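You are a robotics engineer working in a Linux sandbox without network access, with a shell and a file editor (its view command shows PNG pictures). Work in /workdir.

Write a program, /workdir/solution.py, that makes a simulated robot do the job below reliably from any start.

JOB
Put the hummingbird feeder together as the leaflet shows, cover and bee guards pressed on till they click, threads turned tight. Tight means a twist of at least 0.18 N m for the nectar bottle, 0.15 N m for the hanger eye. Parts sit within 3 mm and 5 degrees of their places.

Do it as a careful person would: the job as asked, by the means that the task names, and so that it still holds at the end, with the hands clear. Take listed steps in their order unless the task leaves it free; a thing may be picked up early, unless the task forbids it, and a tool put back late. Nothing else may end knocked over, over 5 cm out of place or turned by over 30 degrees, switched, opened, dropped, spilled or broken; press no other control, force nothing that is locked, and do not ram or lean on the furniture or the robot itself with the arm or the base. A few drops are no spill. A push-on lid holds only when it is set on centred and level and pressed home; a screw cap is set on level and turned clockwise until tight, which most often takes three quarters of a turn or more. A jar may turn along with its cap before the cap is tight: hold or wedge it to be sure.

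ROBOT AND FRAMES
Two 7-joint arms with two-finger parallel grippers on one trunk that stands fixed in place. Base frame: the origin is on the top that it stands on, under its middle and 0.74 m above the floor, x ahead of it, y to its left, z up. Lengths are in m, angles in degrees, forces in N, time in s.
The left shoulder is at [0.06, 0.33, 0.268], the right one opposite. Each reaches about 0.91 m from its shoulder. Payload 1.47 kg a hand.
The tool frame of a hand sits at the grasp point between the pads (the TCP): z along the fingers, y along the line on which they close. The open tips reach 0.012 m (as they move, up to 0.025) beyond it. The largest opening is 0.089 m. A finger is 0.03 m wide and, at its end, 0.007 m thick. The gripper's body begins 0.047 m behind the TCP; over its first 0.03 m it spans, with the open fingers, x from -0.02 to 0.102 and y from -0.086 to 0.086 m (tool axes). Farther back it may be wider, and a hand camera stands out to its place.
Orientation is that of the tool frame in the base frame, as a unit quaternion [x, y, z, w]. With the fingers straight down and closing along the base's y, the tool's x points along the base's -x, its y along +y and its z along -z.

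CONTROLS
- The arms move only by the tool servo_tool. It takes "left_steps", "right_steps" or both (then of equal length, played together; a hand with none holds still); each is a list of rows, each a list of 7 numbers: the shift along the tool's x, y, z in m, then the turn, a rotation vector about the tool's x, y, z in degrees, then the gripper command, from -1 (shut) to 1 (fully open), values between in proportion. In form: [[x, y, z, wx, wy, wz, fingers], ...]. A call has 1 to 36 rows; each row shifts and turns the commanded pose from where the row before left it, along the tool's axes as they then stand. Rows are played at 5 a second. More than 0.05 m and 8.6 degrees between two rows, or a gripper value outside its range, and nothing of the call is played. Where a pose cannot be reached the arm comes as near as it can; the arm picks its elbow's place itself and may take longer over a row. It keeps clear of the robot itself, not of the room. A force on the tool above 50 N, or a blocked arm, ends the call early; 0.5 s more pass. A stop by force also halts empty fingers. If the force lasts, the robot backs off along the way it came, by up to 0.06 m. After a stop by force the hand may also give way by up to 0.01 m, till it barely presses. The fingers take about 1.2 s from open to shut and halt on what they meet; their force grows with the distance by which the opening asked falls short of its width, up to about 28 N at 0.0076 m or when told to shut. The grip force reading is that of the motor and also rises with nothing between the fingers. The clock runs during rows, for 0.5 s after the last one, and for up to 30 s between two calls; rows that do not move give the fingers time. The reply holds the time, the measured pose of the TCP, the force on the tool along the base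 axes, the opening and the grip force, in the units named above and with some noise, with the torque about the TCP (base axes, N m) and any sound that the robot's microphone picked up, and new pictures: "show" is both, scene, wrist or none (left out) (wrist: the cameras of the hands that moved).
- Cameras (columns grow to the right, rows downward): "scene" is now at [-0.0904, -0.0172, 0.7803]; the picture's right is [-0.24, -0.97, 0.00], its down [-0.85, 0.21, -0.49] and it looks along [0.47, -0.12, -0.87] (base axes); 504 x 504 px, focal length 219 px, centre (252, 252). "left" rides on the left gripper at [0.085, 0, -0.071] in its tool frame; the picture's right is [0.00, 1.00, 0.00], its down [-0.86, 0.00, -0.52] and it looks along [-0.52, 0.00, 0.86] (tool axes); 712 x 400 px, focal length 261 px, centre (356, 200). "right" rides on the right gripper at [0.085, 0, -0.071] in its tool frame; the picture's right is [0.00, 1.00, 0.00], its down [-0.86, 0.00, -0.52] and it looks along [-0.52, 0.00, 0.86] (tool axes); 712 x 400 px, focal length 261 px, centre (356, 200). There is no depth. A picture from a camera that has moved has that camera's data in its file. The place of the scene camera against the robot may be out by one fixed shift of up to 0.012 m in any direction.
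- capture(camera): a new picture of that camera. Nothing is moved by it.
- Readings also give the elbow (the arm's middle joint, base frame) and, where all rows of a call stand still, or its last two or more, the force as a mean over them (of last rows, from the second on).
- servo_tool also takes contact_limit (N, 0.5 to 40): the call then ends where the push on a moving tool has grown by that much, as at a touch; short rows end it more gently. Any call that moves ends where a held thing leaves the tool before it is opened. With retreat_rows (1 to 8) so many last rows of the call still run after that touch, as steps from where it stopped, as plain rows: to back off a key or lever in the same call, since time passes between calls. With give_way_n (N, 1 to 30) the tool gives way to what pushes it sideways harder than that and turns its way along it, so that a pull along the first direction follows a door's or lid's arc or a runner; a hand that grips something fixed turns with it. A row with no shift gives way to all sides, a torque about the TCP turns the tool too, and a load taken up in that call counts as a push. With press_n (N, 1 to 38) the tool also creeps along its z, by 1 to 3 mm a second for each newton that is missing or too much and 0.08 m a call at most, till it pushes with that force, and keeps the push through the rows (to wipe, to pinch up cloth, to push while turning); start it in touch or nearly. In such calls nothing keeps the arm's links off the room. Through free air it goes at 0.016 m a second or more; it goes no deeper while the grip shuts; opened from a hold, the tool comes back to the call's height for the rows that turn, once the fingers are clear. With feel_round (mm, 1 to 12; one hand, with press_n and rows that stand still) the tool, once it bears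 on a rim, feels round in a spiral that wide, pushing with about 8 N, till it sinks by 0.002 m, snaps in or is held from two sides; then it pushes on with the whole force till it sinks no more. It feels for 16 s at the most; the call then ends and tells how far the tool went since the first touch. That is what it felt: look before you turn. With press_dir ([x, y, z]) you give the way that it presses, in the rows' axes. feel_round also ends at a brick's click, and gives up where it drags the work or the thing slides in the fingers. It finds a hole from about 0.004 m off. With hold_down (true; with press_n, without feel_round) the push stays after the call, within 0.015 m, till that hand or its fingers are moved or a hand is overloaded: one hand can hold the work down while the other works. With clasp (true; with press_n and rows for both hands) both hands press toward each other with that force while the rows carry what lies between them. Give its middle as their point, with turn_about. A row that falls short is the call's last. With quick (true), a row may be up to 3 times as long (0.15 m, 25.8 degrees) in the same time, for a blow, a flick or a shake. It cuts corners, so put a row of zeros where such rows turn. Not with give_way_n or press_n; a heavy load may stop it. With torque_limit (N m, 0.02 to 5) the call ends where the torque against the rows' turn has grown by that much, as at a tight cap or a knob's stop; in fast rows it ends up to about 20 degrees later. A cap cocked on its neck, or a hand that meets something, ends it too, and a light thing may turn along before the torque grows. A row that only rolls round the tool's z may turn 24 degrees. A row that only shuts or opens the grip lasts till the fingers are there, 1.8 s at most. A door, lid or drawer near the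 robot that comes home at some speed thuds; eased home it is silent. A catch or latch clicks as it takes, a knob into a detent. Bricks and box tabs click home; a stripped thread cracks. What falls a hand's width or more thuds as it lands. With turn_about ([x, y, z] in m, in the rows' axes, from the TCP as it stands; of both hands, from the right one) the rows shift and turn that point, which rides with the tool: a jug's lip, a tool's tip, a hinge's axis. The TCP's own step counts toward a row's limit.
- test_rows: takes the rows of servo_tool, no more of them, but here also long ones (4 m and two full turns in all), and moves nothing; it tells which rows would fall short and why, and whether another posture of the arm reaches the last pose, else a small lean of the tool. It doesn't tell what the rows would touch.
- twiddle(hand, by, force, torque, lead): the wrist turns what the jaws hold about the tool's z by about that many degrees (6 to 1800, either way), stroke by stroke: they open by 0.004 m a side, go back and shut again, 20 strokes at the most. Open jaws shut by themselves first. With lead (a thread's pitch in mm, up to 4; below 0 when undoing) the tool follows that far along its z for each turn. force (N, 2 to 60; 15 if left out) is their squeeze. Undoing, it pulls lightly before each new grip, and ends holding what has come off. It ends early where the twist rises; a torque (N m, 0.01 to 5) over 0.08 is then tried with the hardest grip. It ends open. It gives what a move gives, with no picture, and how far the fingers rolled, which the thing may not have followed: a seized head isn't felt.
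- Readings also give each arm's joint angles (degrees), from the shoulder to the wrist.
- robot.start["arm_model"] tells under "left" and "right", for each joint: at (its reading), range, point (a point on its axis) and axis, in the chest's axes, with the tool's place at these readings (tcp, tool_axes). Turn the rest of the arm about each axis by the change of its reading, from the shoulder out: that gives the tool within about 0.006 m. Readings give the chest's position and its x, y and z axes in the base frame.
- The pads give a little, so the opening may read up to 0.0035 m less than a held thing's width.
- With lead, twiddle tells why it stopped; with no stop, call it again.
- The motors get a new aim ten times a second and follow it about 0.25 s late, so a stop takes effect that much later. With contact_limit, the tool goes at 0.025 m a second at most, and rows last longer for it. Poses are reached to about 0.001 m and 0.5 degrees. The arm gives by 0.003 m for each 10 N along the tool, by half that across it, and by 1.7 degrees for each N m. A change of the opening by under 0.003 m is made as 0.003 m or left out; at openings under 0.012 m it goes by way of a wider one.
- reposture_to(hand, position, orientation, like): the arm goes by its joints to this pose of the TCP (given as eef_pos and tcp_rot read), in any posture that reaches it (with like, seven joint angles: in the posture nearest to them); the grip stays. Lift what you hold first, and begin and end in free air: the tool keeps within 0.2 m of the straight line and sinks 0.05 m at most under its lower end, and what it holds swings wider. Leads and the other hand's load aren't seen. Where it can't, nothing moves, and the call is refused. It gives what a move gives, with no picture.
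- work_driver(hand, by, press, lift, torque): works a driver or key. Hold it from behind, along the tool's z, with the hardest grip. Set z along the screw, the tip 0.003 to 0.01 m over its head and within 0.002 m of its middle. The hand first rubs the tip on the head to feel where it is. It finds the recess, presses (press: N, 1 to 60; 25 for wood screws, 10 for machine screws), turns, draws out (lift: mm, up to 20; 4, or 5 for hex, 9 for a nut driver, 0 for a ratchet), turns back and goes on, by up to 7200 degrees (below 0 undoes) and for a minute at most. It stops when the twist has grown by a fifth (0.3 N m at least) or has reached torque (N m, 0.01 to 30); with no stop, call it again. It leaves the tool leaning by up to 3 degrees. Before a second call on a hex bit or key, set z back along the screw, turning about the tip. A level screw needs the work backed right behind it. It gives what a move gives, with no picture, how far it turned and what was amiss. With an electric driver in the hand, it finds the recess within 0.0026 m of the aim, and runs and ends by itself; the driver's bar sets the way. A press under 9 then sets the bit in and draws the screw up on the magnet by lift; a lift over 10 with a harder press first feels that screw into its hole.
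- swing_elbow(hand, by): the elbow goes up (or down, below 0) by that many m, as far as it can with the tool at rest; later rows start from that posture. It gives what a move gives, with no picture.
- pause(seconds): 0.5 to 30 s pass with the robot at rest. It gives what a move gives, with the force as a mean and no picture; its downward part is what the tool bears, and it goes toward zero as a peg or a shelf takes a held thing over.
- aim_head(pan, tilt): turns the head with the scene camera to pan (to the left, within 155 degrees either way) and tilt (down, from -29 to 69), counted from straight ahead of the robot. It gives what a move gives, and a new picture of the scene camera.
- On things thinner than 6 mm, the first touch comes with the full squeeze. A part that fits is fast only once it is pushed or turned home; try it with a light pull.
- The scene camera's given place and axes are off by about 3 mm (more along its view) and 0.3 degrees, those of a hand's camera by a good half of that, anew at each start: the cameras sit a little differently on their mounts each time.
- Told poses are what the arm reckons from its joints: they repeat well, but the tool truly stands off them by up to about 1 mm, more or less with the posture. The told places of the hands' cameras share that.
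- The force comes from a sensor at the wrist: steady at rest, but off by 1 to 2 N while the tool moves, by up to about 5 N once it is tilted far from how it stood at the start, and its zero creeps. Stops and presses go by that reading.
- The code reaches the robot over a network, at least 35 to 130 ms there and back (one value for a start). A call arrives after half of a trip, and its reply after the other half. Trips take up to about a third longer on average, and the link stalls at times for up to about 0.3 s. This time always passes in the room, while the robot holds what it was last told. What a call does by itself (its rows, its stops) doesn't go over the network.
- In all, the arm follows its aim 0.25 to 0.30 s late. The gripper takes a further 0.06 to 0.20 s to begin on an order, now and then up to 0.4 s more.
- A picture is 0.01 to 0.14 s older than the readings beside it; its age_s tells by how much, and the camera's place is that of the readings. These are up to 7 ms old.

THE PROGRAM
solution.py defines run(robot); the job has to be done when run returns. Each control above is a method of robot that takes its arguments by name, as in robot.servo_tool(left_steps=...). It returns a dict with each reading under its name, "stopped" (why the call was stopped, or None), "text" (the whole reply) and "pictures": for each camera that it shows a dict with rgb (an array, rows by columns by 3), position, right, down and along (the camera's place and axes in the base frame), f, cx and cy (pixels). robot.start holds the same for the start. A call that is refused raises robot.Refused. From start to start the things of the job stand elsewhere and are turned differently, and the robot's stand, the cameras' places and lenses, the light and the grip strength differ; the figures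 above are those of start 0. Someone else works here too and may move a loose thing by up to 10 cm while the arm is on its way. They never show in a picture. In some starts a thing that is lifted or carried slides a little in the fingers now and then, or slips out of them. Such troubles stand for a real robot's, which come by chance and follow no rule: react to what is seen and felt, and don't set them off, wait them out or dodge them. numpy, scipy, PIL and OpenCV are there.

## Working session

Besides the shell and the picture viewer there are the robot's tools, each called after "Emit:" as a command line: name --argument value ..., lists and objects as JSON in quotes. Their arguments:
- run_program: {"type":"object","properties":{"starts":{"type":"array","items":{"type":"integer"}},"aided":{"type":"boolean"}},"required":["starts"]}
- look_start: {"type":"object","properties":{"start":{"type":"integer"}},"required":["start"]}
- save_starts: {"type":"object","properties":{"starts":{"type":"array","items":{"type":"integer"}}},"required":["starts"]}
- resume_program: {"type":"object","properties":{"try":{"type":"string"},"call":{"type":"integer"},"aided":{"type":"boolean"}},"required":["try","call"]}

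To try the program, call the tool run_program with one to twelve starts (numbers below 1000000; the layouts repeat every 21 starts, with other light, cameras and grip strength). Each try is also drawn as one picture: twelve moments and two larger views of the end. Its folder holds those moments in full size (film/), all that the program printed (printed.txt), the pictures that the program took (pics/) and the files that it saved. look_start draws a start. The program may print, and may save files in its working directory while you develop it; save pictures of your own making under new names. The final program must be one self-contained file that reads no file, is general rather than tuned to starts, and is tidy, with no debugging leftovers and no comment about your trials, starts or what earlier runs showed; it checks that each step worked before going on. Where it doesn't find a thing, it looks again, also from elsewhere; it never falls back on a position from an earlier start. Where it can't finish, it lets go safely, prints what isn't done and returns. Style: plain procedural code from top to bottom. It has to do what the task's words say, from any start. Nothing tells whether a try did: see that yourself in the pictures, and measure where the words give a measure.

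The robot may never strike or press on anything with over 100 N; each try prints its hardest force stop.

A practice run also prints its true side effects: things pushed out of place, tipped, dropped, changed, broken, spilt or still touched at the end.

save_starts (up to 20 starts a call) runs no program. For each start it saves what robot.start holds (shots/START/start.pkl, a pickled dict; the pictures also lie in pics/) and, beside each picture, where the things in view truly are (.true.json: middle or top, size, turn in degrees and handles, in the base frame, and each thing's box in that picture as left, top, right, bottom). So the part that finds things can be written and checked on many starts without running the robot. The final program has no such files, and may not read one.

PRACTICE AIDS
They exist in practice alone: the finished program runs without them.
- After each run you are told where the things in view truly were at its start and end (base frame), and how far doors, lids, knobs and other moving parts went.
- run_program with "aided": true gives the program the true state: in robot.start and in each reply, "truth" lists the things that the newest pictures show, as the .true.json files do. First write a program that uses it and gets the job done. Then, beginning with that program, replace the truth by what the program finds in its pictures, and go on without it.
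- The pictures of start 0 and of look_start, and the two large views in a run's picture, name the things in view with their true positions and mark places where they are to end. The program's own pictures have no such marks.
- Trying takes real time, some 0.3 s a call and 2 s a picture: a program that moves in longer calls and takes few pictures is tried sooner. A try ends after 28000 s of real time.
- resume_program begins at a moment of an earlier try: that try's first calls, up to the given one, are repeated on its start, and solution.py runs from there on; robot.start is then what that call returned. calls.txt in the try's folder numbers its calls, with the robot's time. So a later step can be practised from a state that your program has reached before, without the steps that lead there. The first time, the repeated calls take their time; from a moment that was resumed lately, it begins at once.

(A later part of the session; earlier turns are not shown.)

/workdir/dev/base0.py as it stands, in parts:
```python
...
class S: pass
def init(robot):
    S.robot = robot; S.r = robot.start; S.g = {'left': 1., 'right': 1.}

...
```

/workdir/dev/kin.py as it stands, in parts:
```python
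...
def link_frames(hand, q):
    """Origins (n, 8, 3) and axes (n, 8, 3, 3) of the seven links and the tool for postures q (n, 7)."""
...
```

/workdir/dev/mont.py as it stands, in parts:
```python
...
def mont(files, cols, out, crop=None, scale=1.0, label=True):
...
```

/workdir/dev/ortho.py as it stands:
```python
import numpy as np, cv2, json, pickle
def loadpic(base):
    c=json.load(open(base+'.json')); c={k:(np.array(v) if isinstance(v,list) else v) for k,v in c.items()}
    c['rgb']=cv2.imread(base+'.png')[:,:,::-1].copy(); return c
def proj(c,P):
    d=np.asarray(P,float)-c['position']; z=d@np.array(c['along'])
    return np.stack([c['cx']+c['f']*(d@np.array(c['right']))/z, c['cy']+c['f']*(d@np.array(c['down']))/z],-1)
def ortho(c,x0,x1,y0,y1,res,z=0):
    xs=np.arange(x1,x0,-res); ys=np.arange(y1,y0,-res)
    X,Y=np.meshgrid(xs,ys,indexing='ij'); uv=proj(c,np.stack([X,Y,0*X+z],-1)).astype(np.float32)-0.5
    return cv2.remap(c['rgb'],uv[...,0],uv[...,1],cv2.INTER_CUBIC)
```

View /workdir/tmp/m.png

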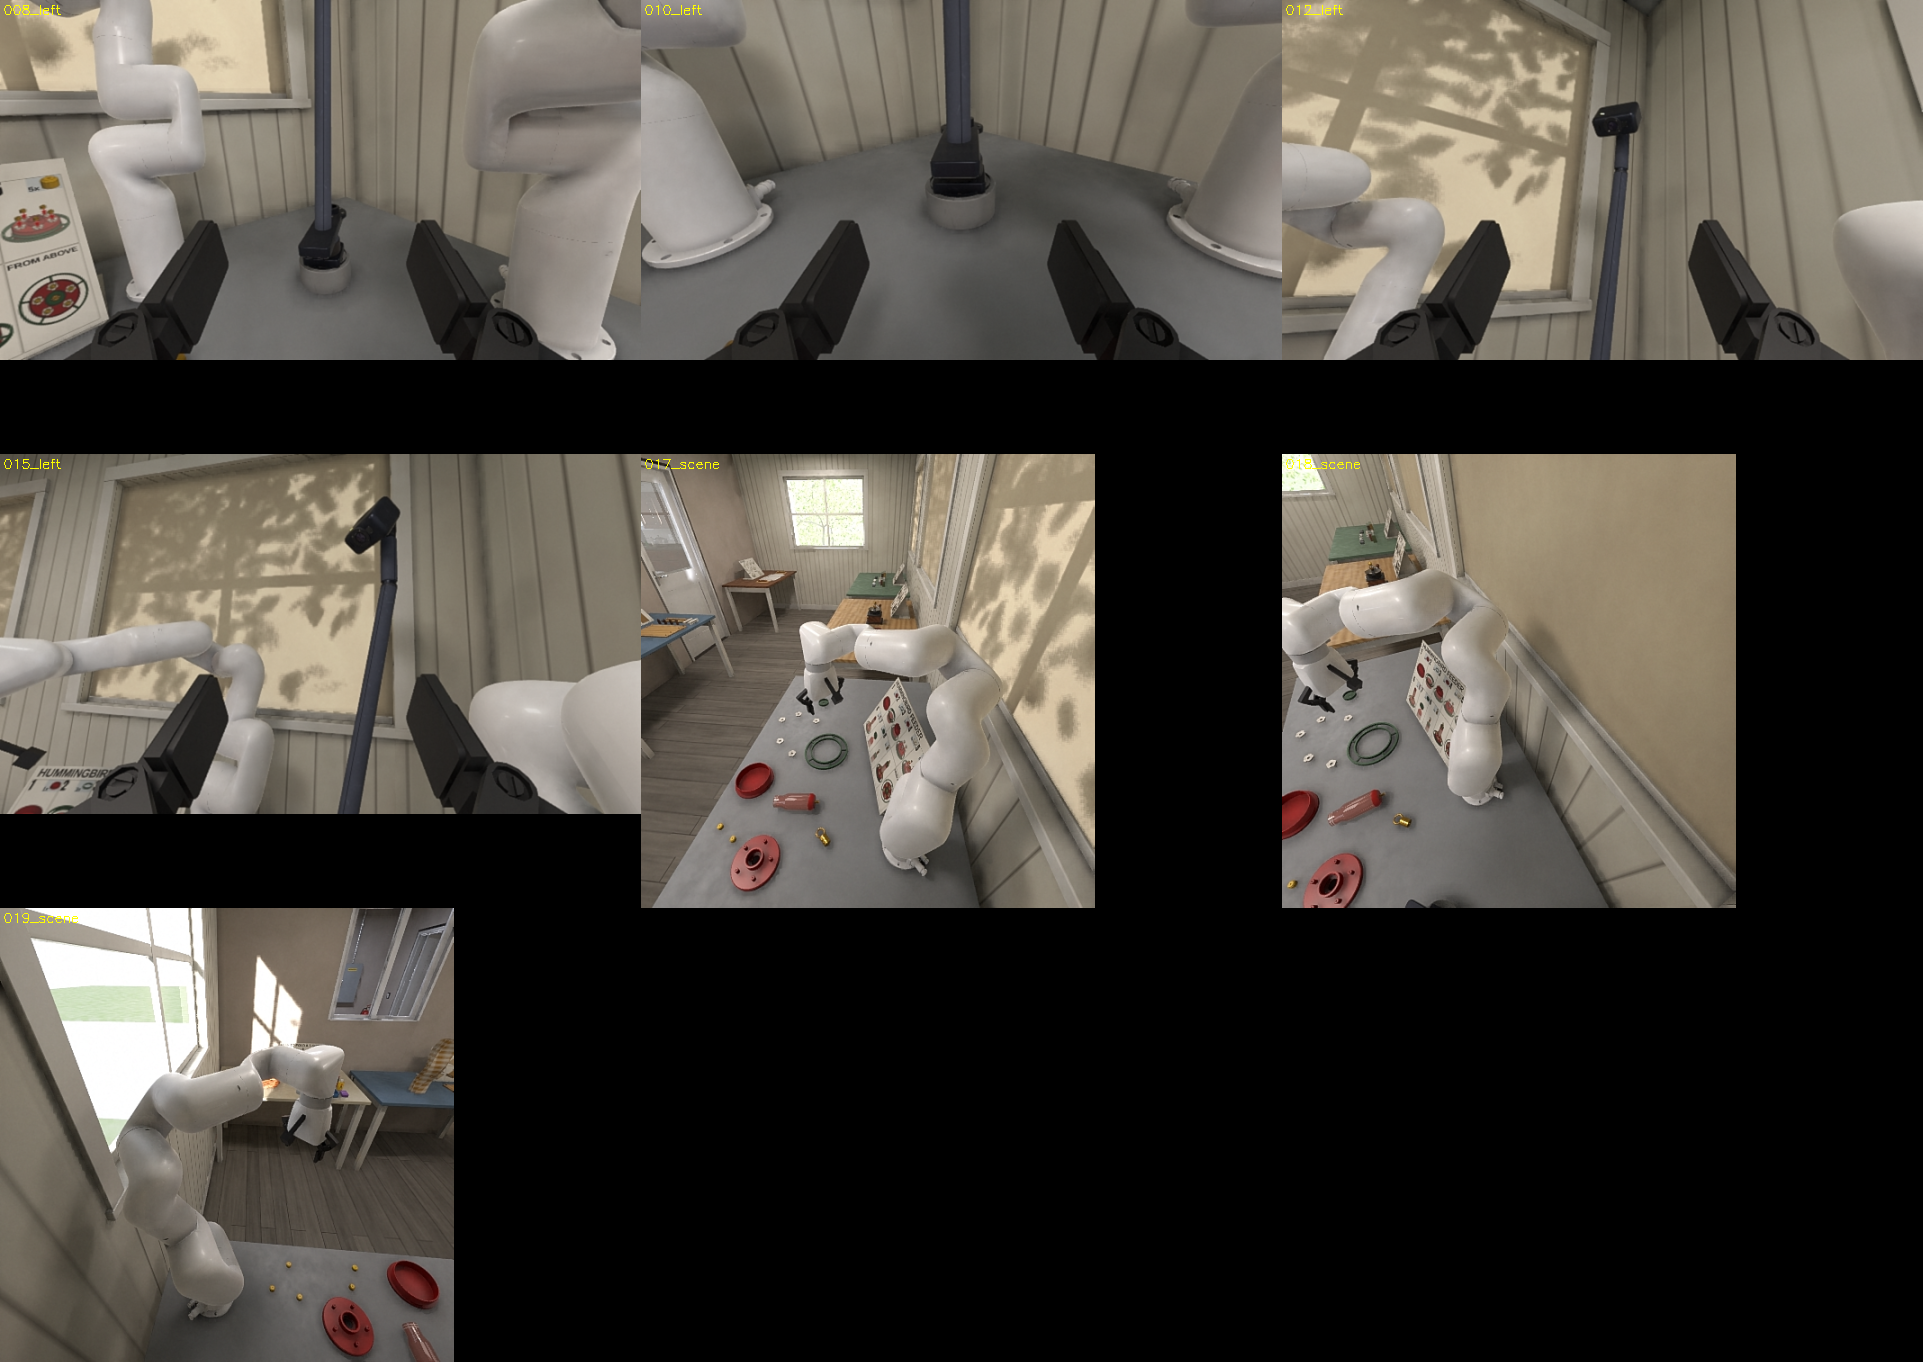

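```bash
cd /workdir/dev; cat > body.py <<'EOF'
def chain(*knots):
    """Spheres (x, y, z, r) strung along a polyline of such knots."""
    knots = np.array(knots, float)
    parts = [knots[:1]]
    for a, b in zip(knots, knots[1:]):
        n = int(np.ceil(np.linalg.norm(b[:3] - a[:3]) / (0.8 * min(a[3], b[3]))))
        parts.append(np.linspace(a, b, n + 1)[1:])
    return np.vstack(parts) / 1000

LINK_SPHERES = [
    chain((0, 0, -70, 50), (0, 0, 0, 52), (0, 30, 0, 52)),
    chain((0, 30, 0, 52), (0, 85, 0, 45), (0, 85, 90, 42), (0, 0, 120, 50), (0, 0, 190, 48)),
    chain((0, 0, 200, 48), (52, 0, 293, 48), (52, -30, 293, 48)),
    chain((0, -30, 0, 48), (0, -70, 0, 42), (-70, -70, 70, 40), (-77, 0, 100, 46), (-77, 0, 170, 44)),
    chain((0, 0, -170, 44), (0, 0, -110, 44), (0, 55, -70, 36), (0, 55, 0, 40)),
    chain((0, 0, 0, 44), (-76, 0, 0, 44), (-76, 0, 70, 42)),
]
MAST = chain((0, 0, 15, 45), (0, 0, 75, 40), (0, 0, 110, 18), (-150, 0, 740, 18))
EOF
cat > t.py <<'EOF'
import numpy as np, pickle, cv2, sys, glob
sys.path.insert(0,'.')
from ortho import *; from mont import *
exec(open('kin.py').read()); exec(open('body.py').read())
ims=[]
for f in sorted(glob.glob('../runs/014_start5/p0*.pkl')):
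    c,r,_=pickle.load(open(f,'rb')); c={k:(np.array(v) if k!='f' else v) for k,v in c.items()}
    im=cv2.resize(c['rgb'][:,:,::-1],None,fx=1.4,fy=1.4)
    B=[MAST]
    for h in ('left','right'):
        P,R=link_frames(h,np.radians(r[h+'_joint angles']))
        for j,s in enumerate(LINK_SPHERES): B.append(np.column_stack([P[0,j]+s[:,:3]@R[0,j].T,s[:,3]]))
    for k,b in enumerate(B):
        for s in b:
            d=s[:3]-c['position']; L=np.linalg.norm(d)
            if d@c['along']<0.09: continue
            d/=L; a=np.cross(d,[0.1,0.2,1]); a/=np.linalg.norm(a); bb=np.cross(d,a); t=np.linspace(0,6.28,30)[:,None]
            rr=s[3]*L/np.sqrt(L*L-s[3]**2)
            uv=proj(c,s[:3]+rr*(np.cos(t)*a+np.sin(t)*bb))*1.4
            cv2.polylines(im,[uv.astype(np.int32)],True,[(0,0,255),(0,200,0),(255,0,0)][k%3],1)
    ims.append(im)
mont([ims[i] for i in (0,1,2,3)],2,'../tmp/m.png'); mont(ims[4:],3,'../tmp/m2.png')
EOF
python t.py
```

```text
(no output)
```

View /workdir/tmp/m.png

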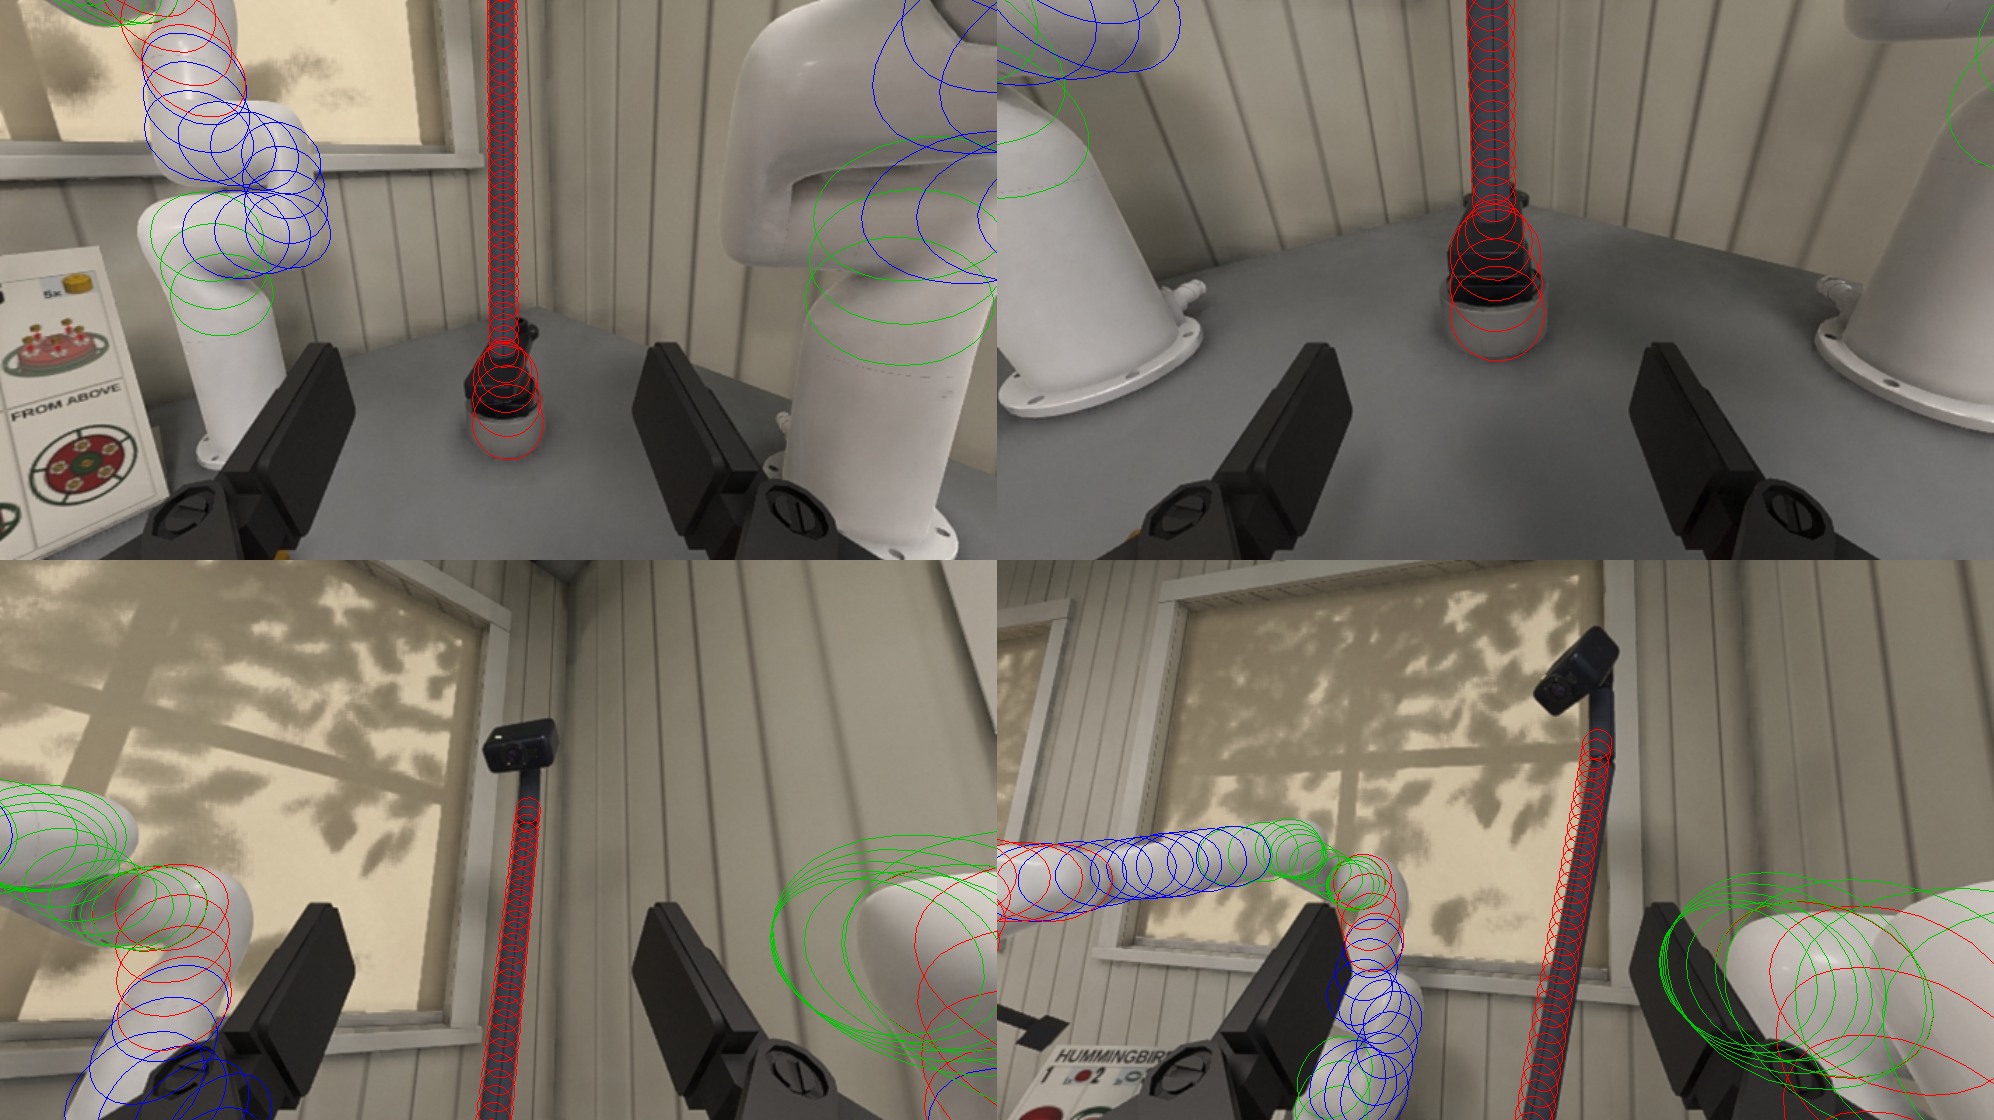

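View /workdir/tmp/m2.png

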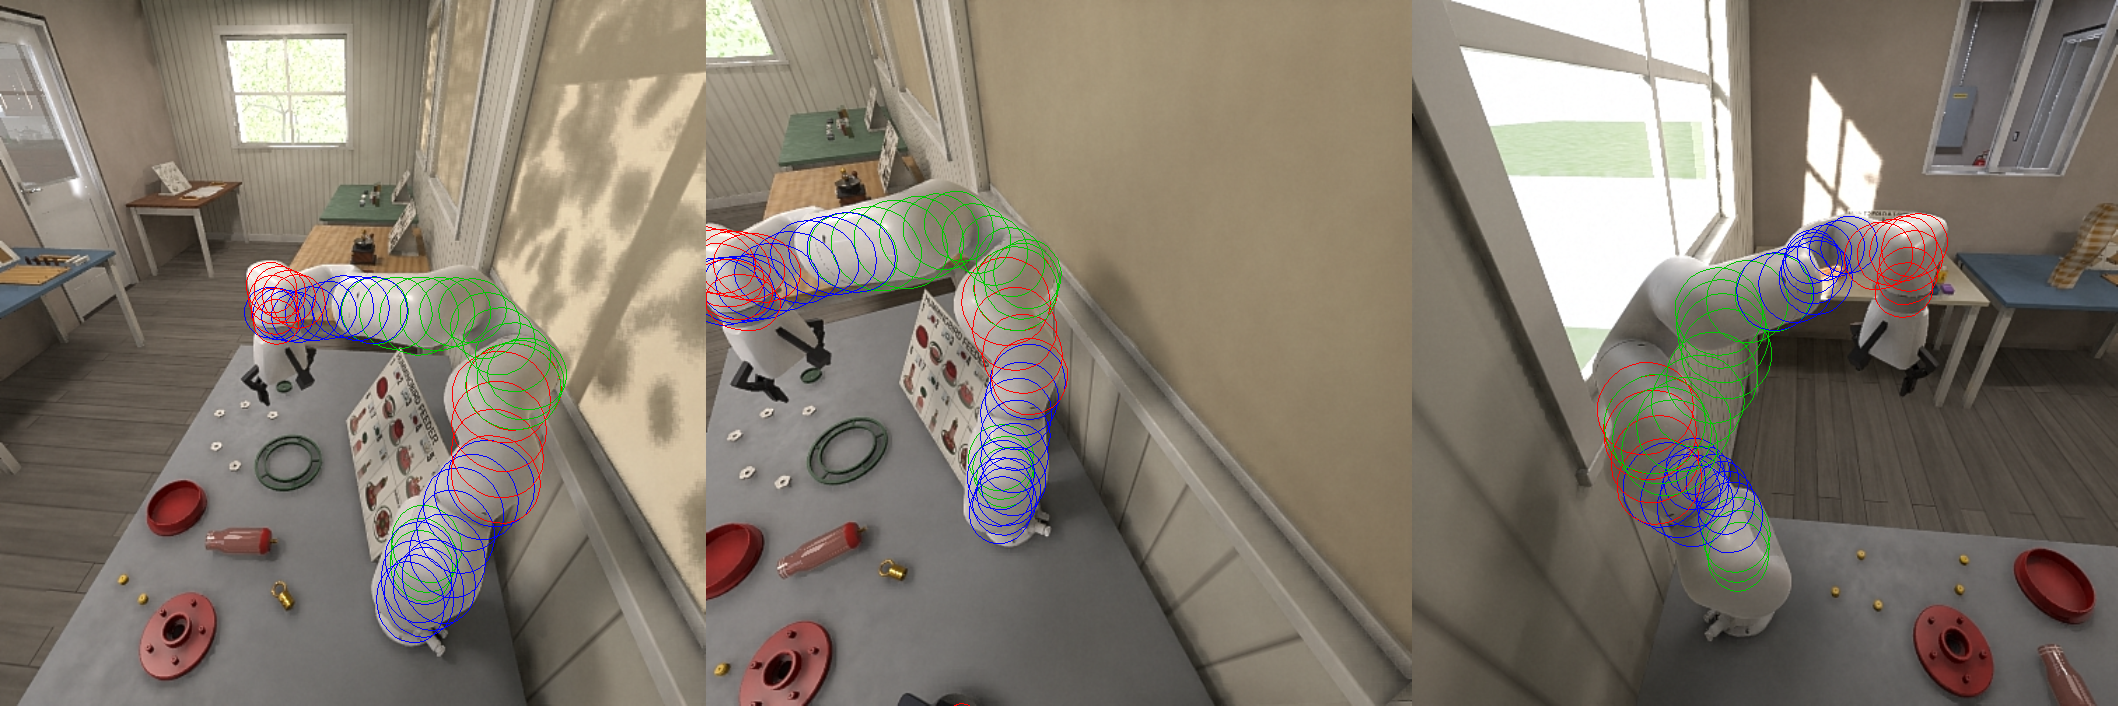

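```bash
cd /workdir/dev; cat > body.py <<'EOF'
def chain(*knots):
    """Spheres (x, y, z, r) strung along a polyline of such knots."""
    knots = np.array(knots, float)
    parts = [knots[:1]]
    for a, b in zip(knots, knots[1:]):
        n = int(np.ceil(np.linalg.norm(b[:3] - a[:3]) / (0.9 * min(a[3], b[3]))))
        parts.append(np.linspace(a, b, n + 1)[1:])
    return np.vstack(parts) / 1000

LINK_SPHERES = [
    chain((0, 0, -75, 52), (0, -25, 0, 54), (0, 30, 0, 54)),
    chain((0, 80, -5, 50), (0, 75, 100, 48), (0, 0, 110, 52), (0, 0, 190, 50)),
    chain((5, 5, 235, 50), (52, 25, 293, 50), (52, -30, 293, 50)),
    chain((0, -65, 0, 46), (-70, -60, 60, 44), (-77, -15, 95, 50), (-77, 0, 170, 46)),
    chain((0, 0, -130, 46), (0, 0, -100, 46), (0, -45, -60, 40), (0, -45, 0, 42)),
    chain((0, 15, 0, 46), (-76, 0, -5, 46), (-76, 0, 70, 42)),
    np.zeros((0,4)),
    np.vstack([chain((0,0,-135,40),(0,-22,-100,38),(0,22,-100,38)),chain((0,-62,-62,22),(0,62,-62,22)),chain((35,0,-110,14),(70,0,-88,14)),chain((83,0,-76,26))]),
]
MAST = chain((0, 0, 15, 48), (0, 0, 75, 42), (-5, 0, 125, 22), (-150, 0, 740, 20),(-130,0,820,70))
EOF
cat > t.py <<'EOF'
import numpy as np, pickle, cv2, sys, glob
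sys.path.insert(0,'.')
from ortho import *; from mont import *
exec(open('kin.py').read()); exec(open('body.py').read())
ims=[]
for s in (0,4,8,12,13,21):
    r=pickle.load(open(f'../shots/{s}/start.pkl','rb')); c=r['pictures']['scene']; c={k:(np.array(v) if k!='f' else v) for k,v in c.items()}
    sc=1.9
    im=cv2.resize(c['rgb'][:,:,::-1],None,fx=sc,fy=sc)
    B=[]
    for h in ('left','right'):
        P,R=link_frames(h,np.radians(r[h+'_joint angles']))
        for j,s in enumerate(LINK_SPHERES): B.append(np.column_stack([P[0,j]+(s[:,:3]*[1,-1 if h=='left' else 1,1])@R[0,j].T,s[:,3]]))
    M=np.zeros(im.shape[:2],np.uint8)
    for k,b in enumerate(B):
        for s in b:
            d=s[:3]-c['position']; L=np.linalg.norm(d)
            if d@c['along']<0.09: continue
            d/=L; a=np.cross(d,[0.1,0.2,1]); a/=np.linalg.norm(a); bb=np.cross(d,a); t=np.linspace(0,6.28,30)[:,None]
            rr=s[3]*L/np.sqrt(L*L-s[3]**2)
            uv=proj(c,s[:3]+rr*(np.cos(t)*a+np.sin(t)*bb))*sc
            cv2.fillPoly(M,[uv.astype(np.int32)],1)
    cv2.drawContours(im,cv2.findContours(M,cv2.RETR_LIST,cv2.CHAIN_APPROX_NONE)[0],-1,(0,0,255),1)
    ims.append(im[:720])
mont(ims[:4],2,'../tmp/m.png')
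EOF
python t.py
```

```text
(no output)
```

View /workdir/tmp/m.png

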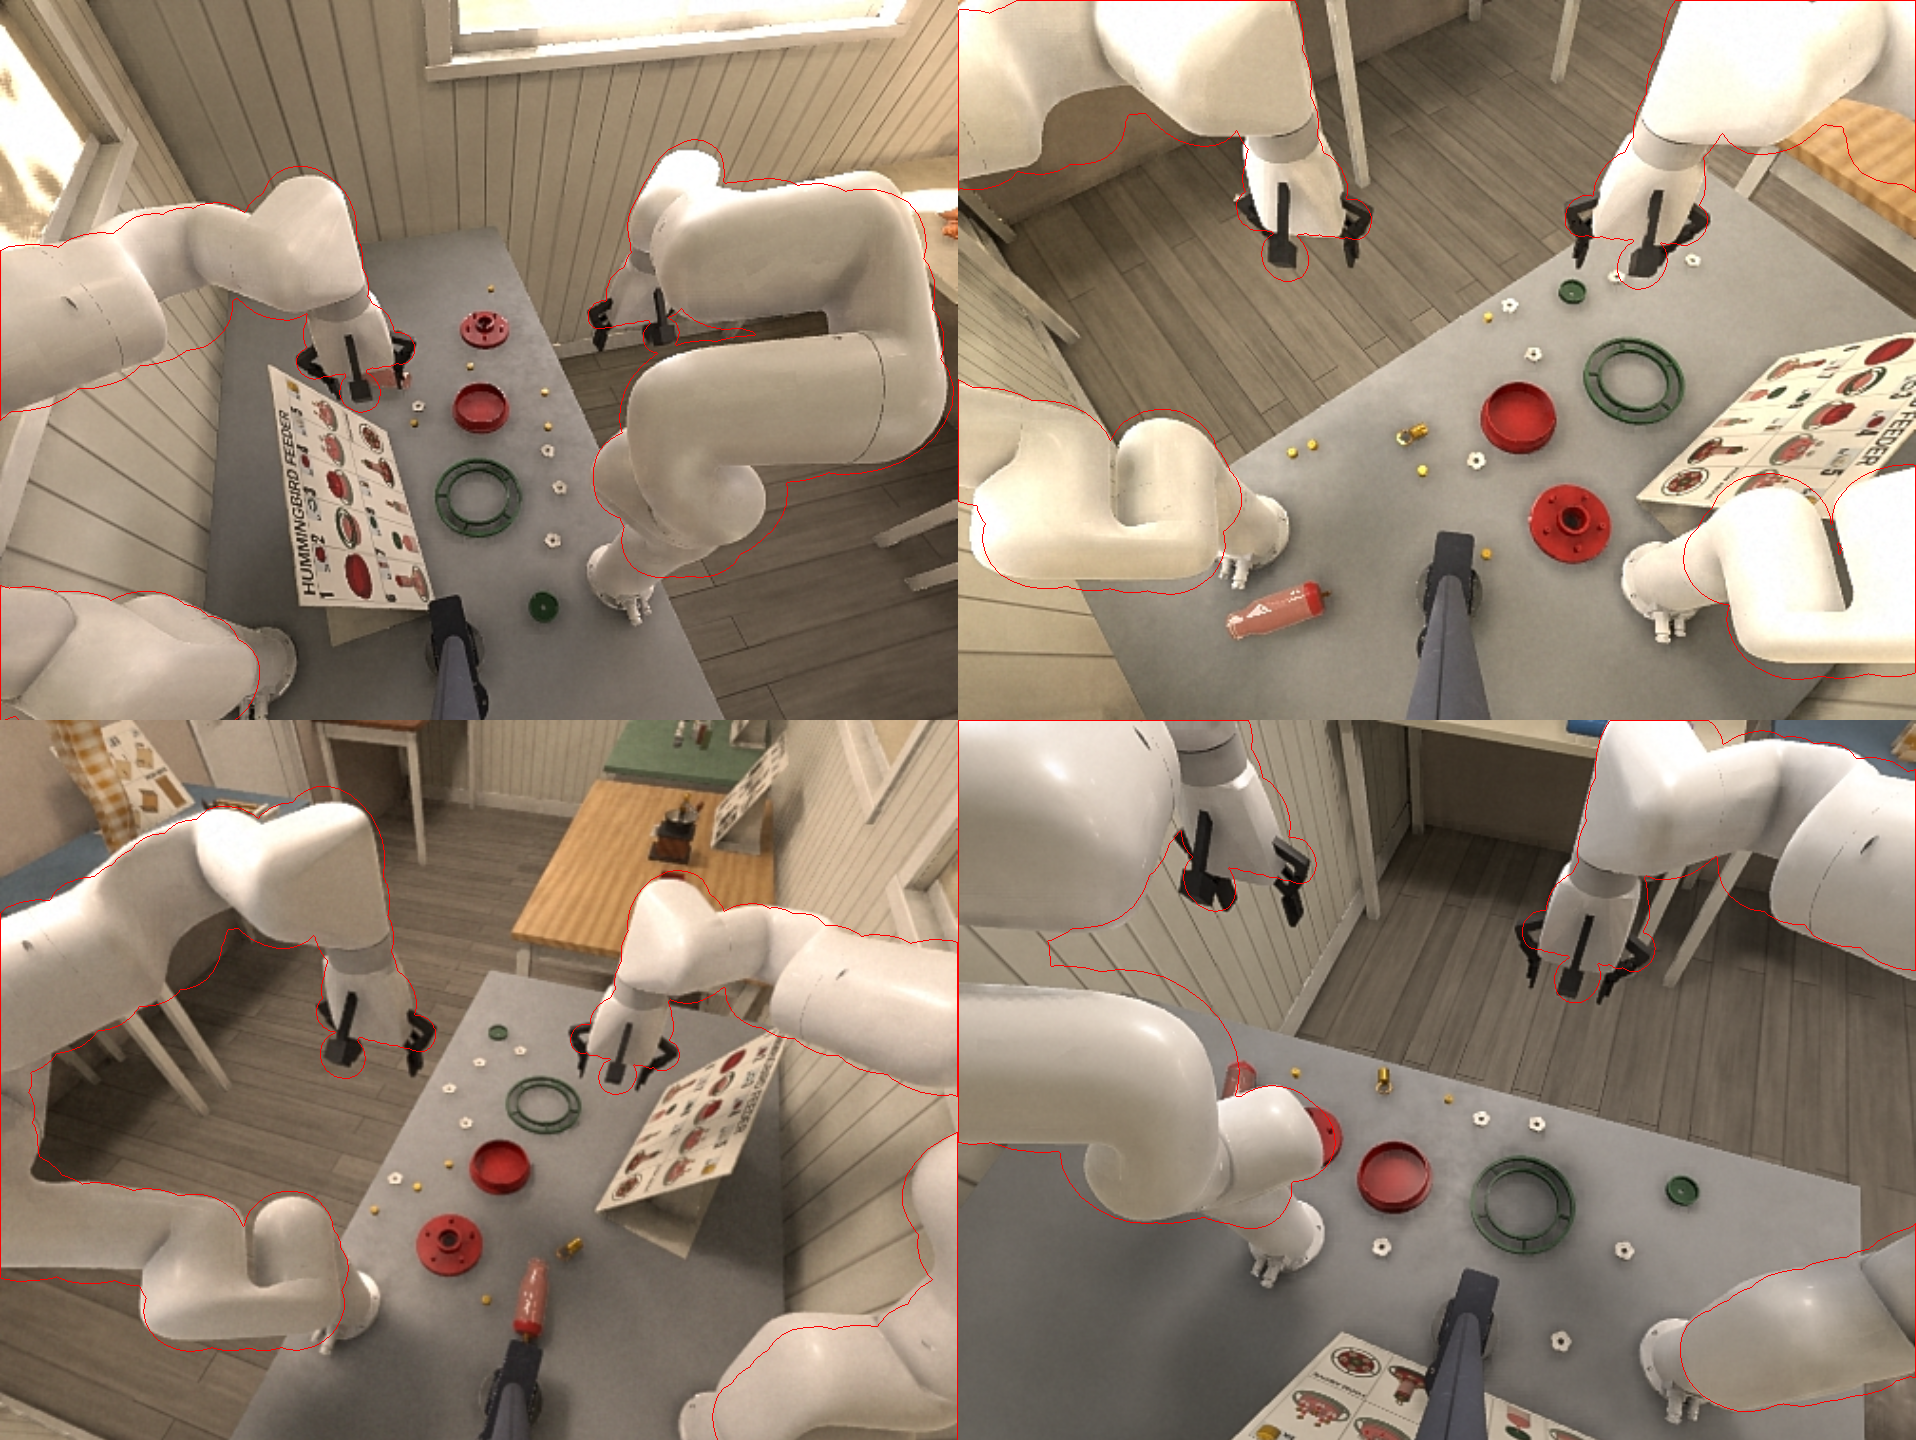

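```bash
cd /workdir/dev
cat > e10.py <<'EOF'
def keep(r,name):
    S.n+=1; pickle.dump((dict(r['pictures'][name]),{k:v for k,v in S.r.items() if k not in('pictures',)},r.get('truth')),open(f'p{S.n:03d}_{name}.pkl','wb'))
def run(robot):
    init(robot)
    for n in ('scene','left','right'): keep(robot.start,n)
    for pan in (110,-110,0):
        S.r=robot.aim_head(pan=pan,tilt=60); keep(S.r,'scene')
    S.r=robot.servo_tool(left_steps=[[0,0,-0.04,0,0,0,1]]*4,right_steps=[[0,0,-0.04,0,0,0,1]]*4,show='both')
    for n in ('scene','left','right'): keep(S.r,n)
    print(time.time())
EOF
cat base0.py kin.py e3lib.py e4lib.py e10.py > ../solution.py
```

```text
(no output)
```

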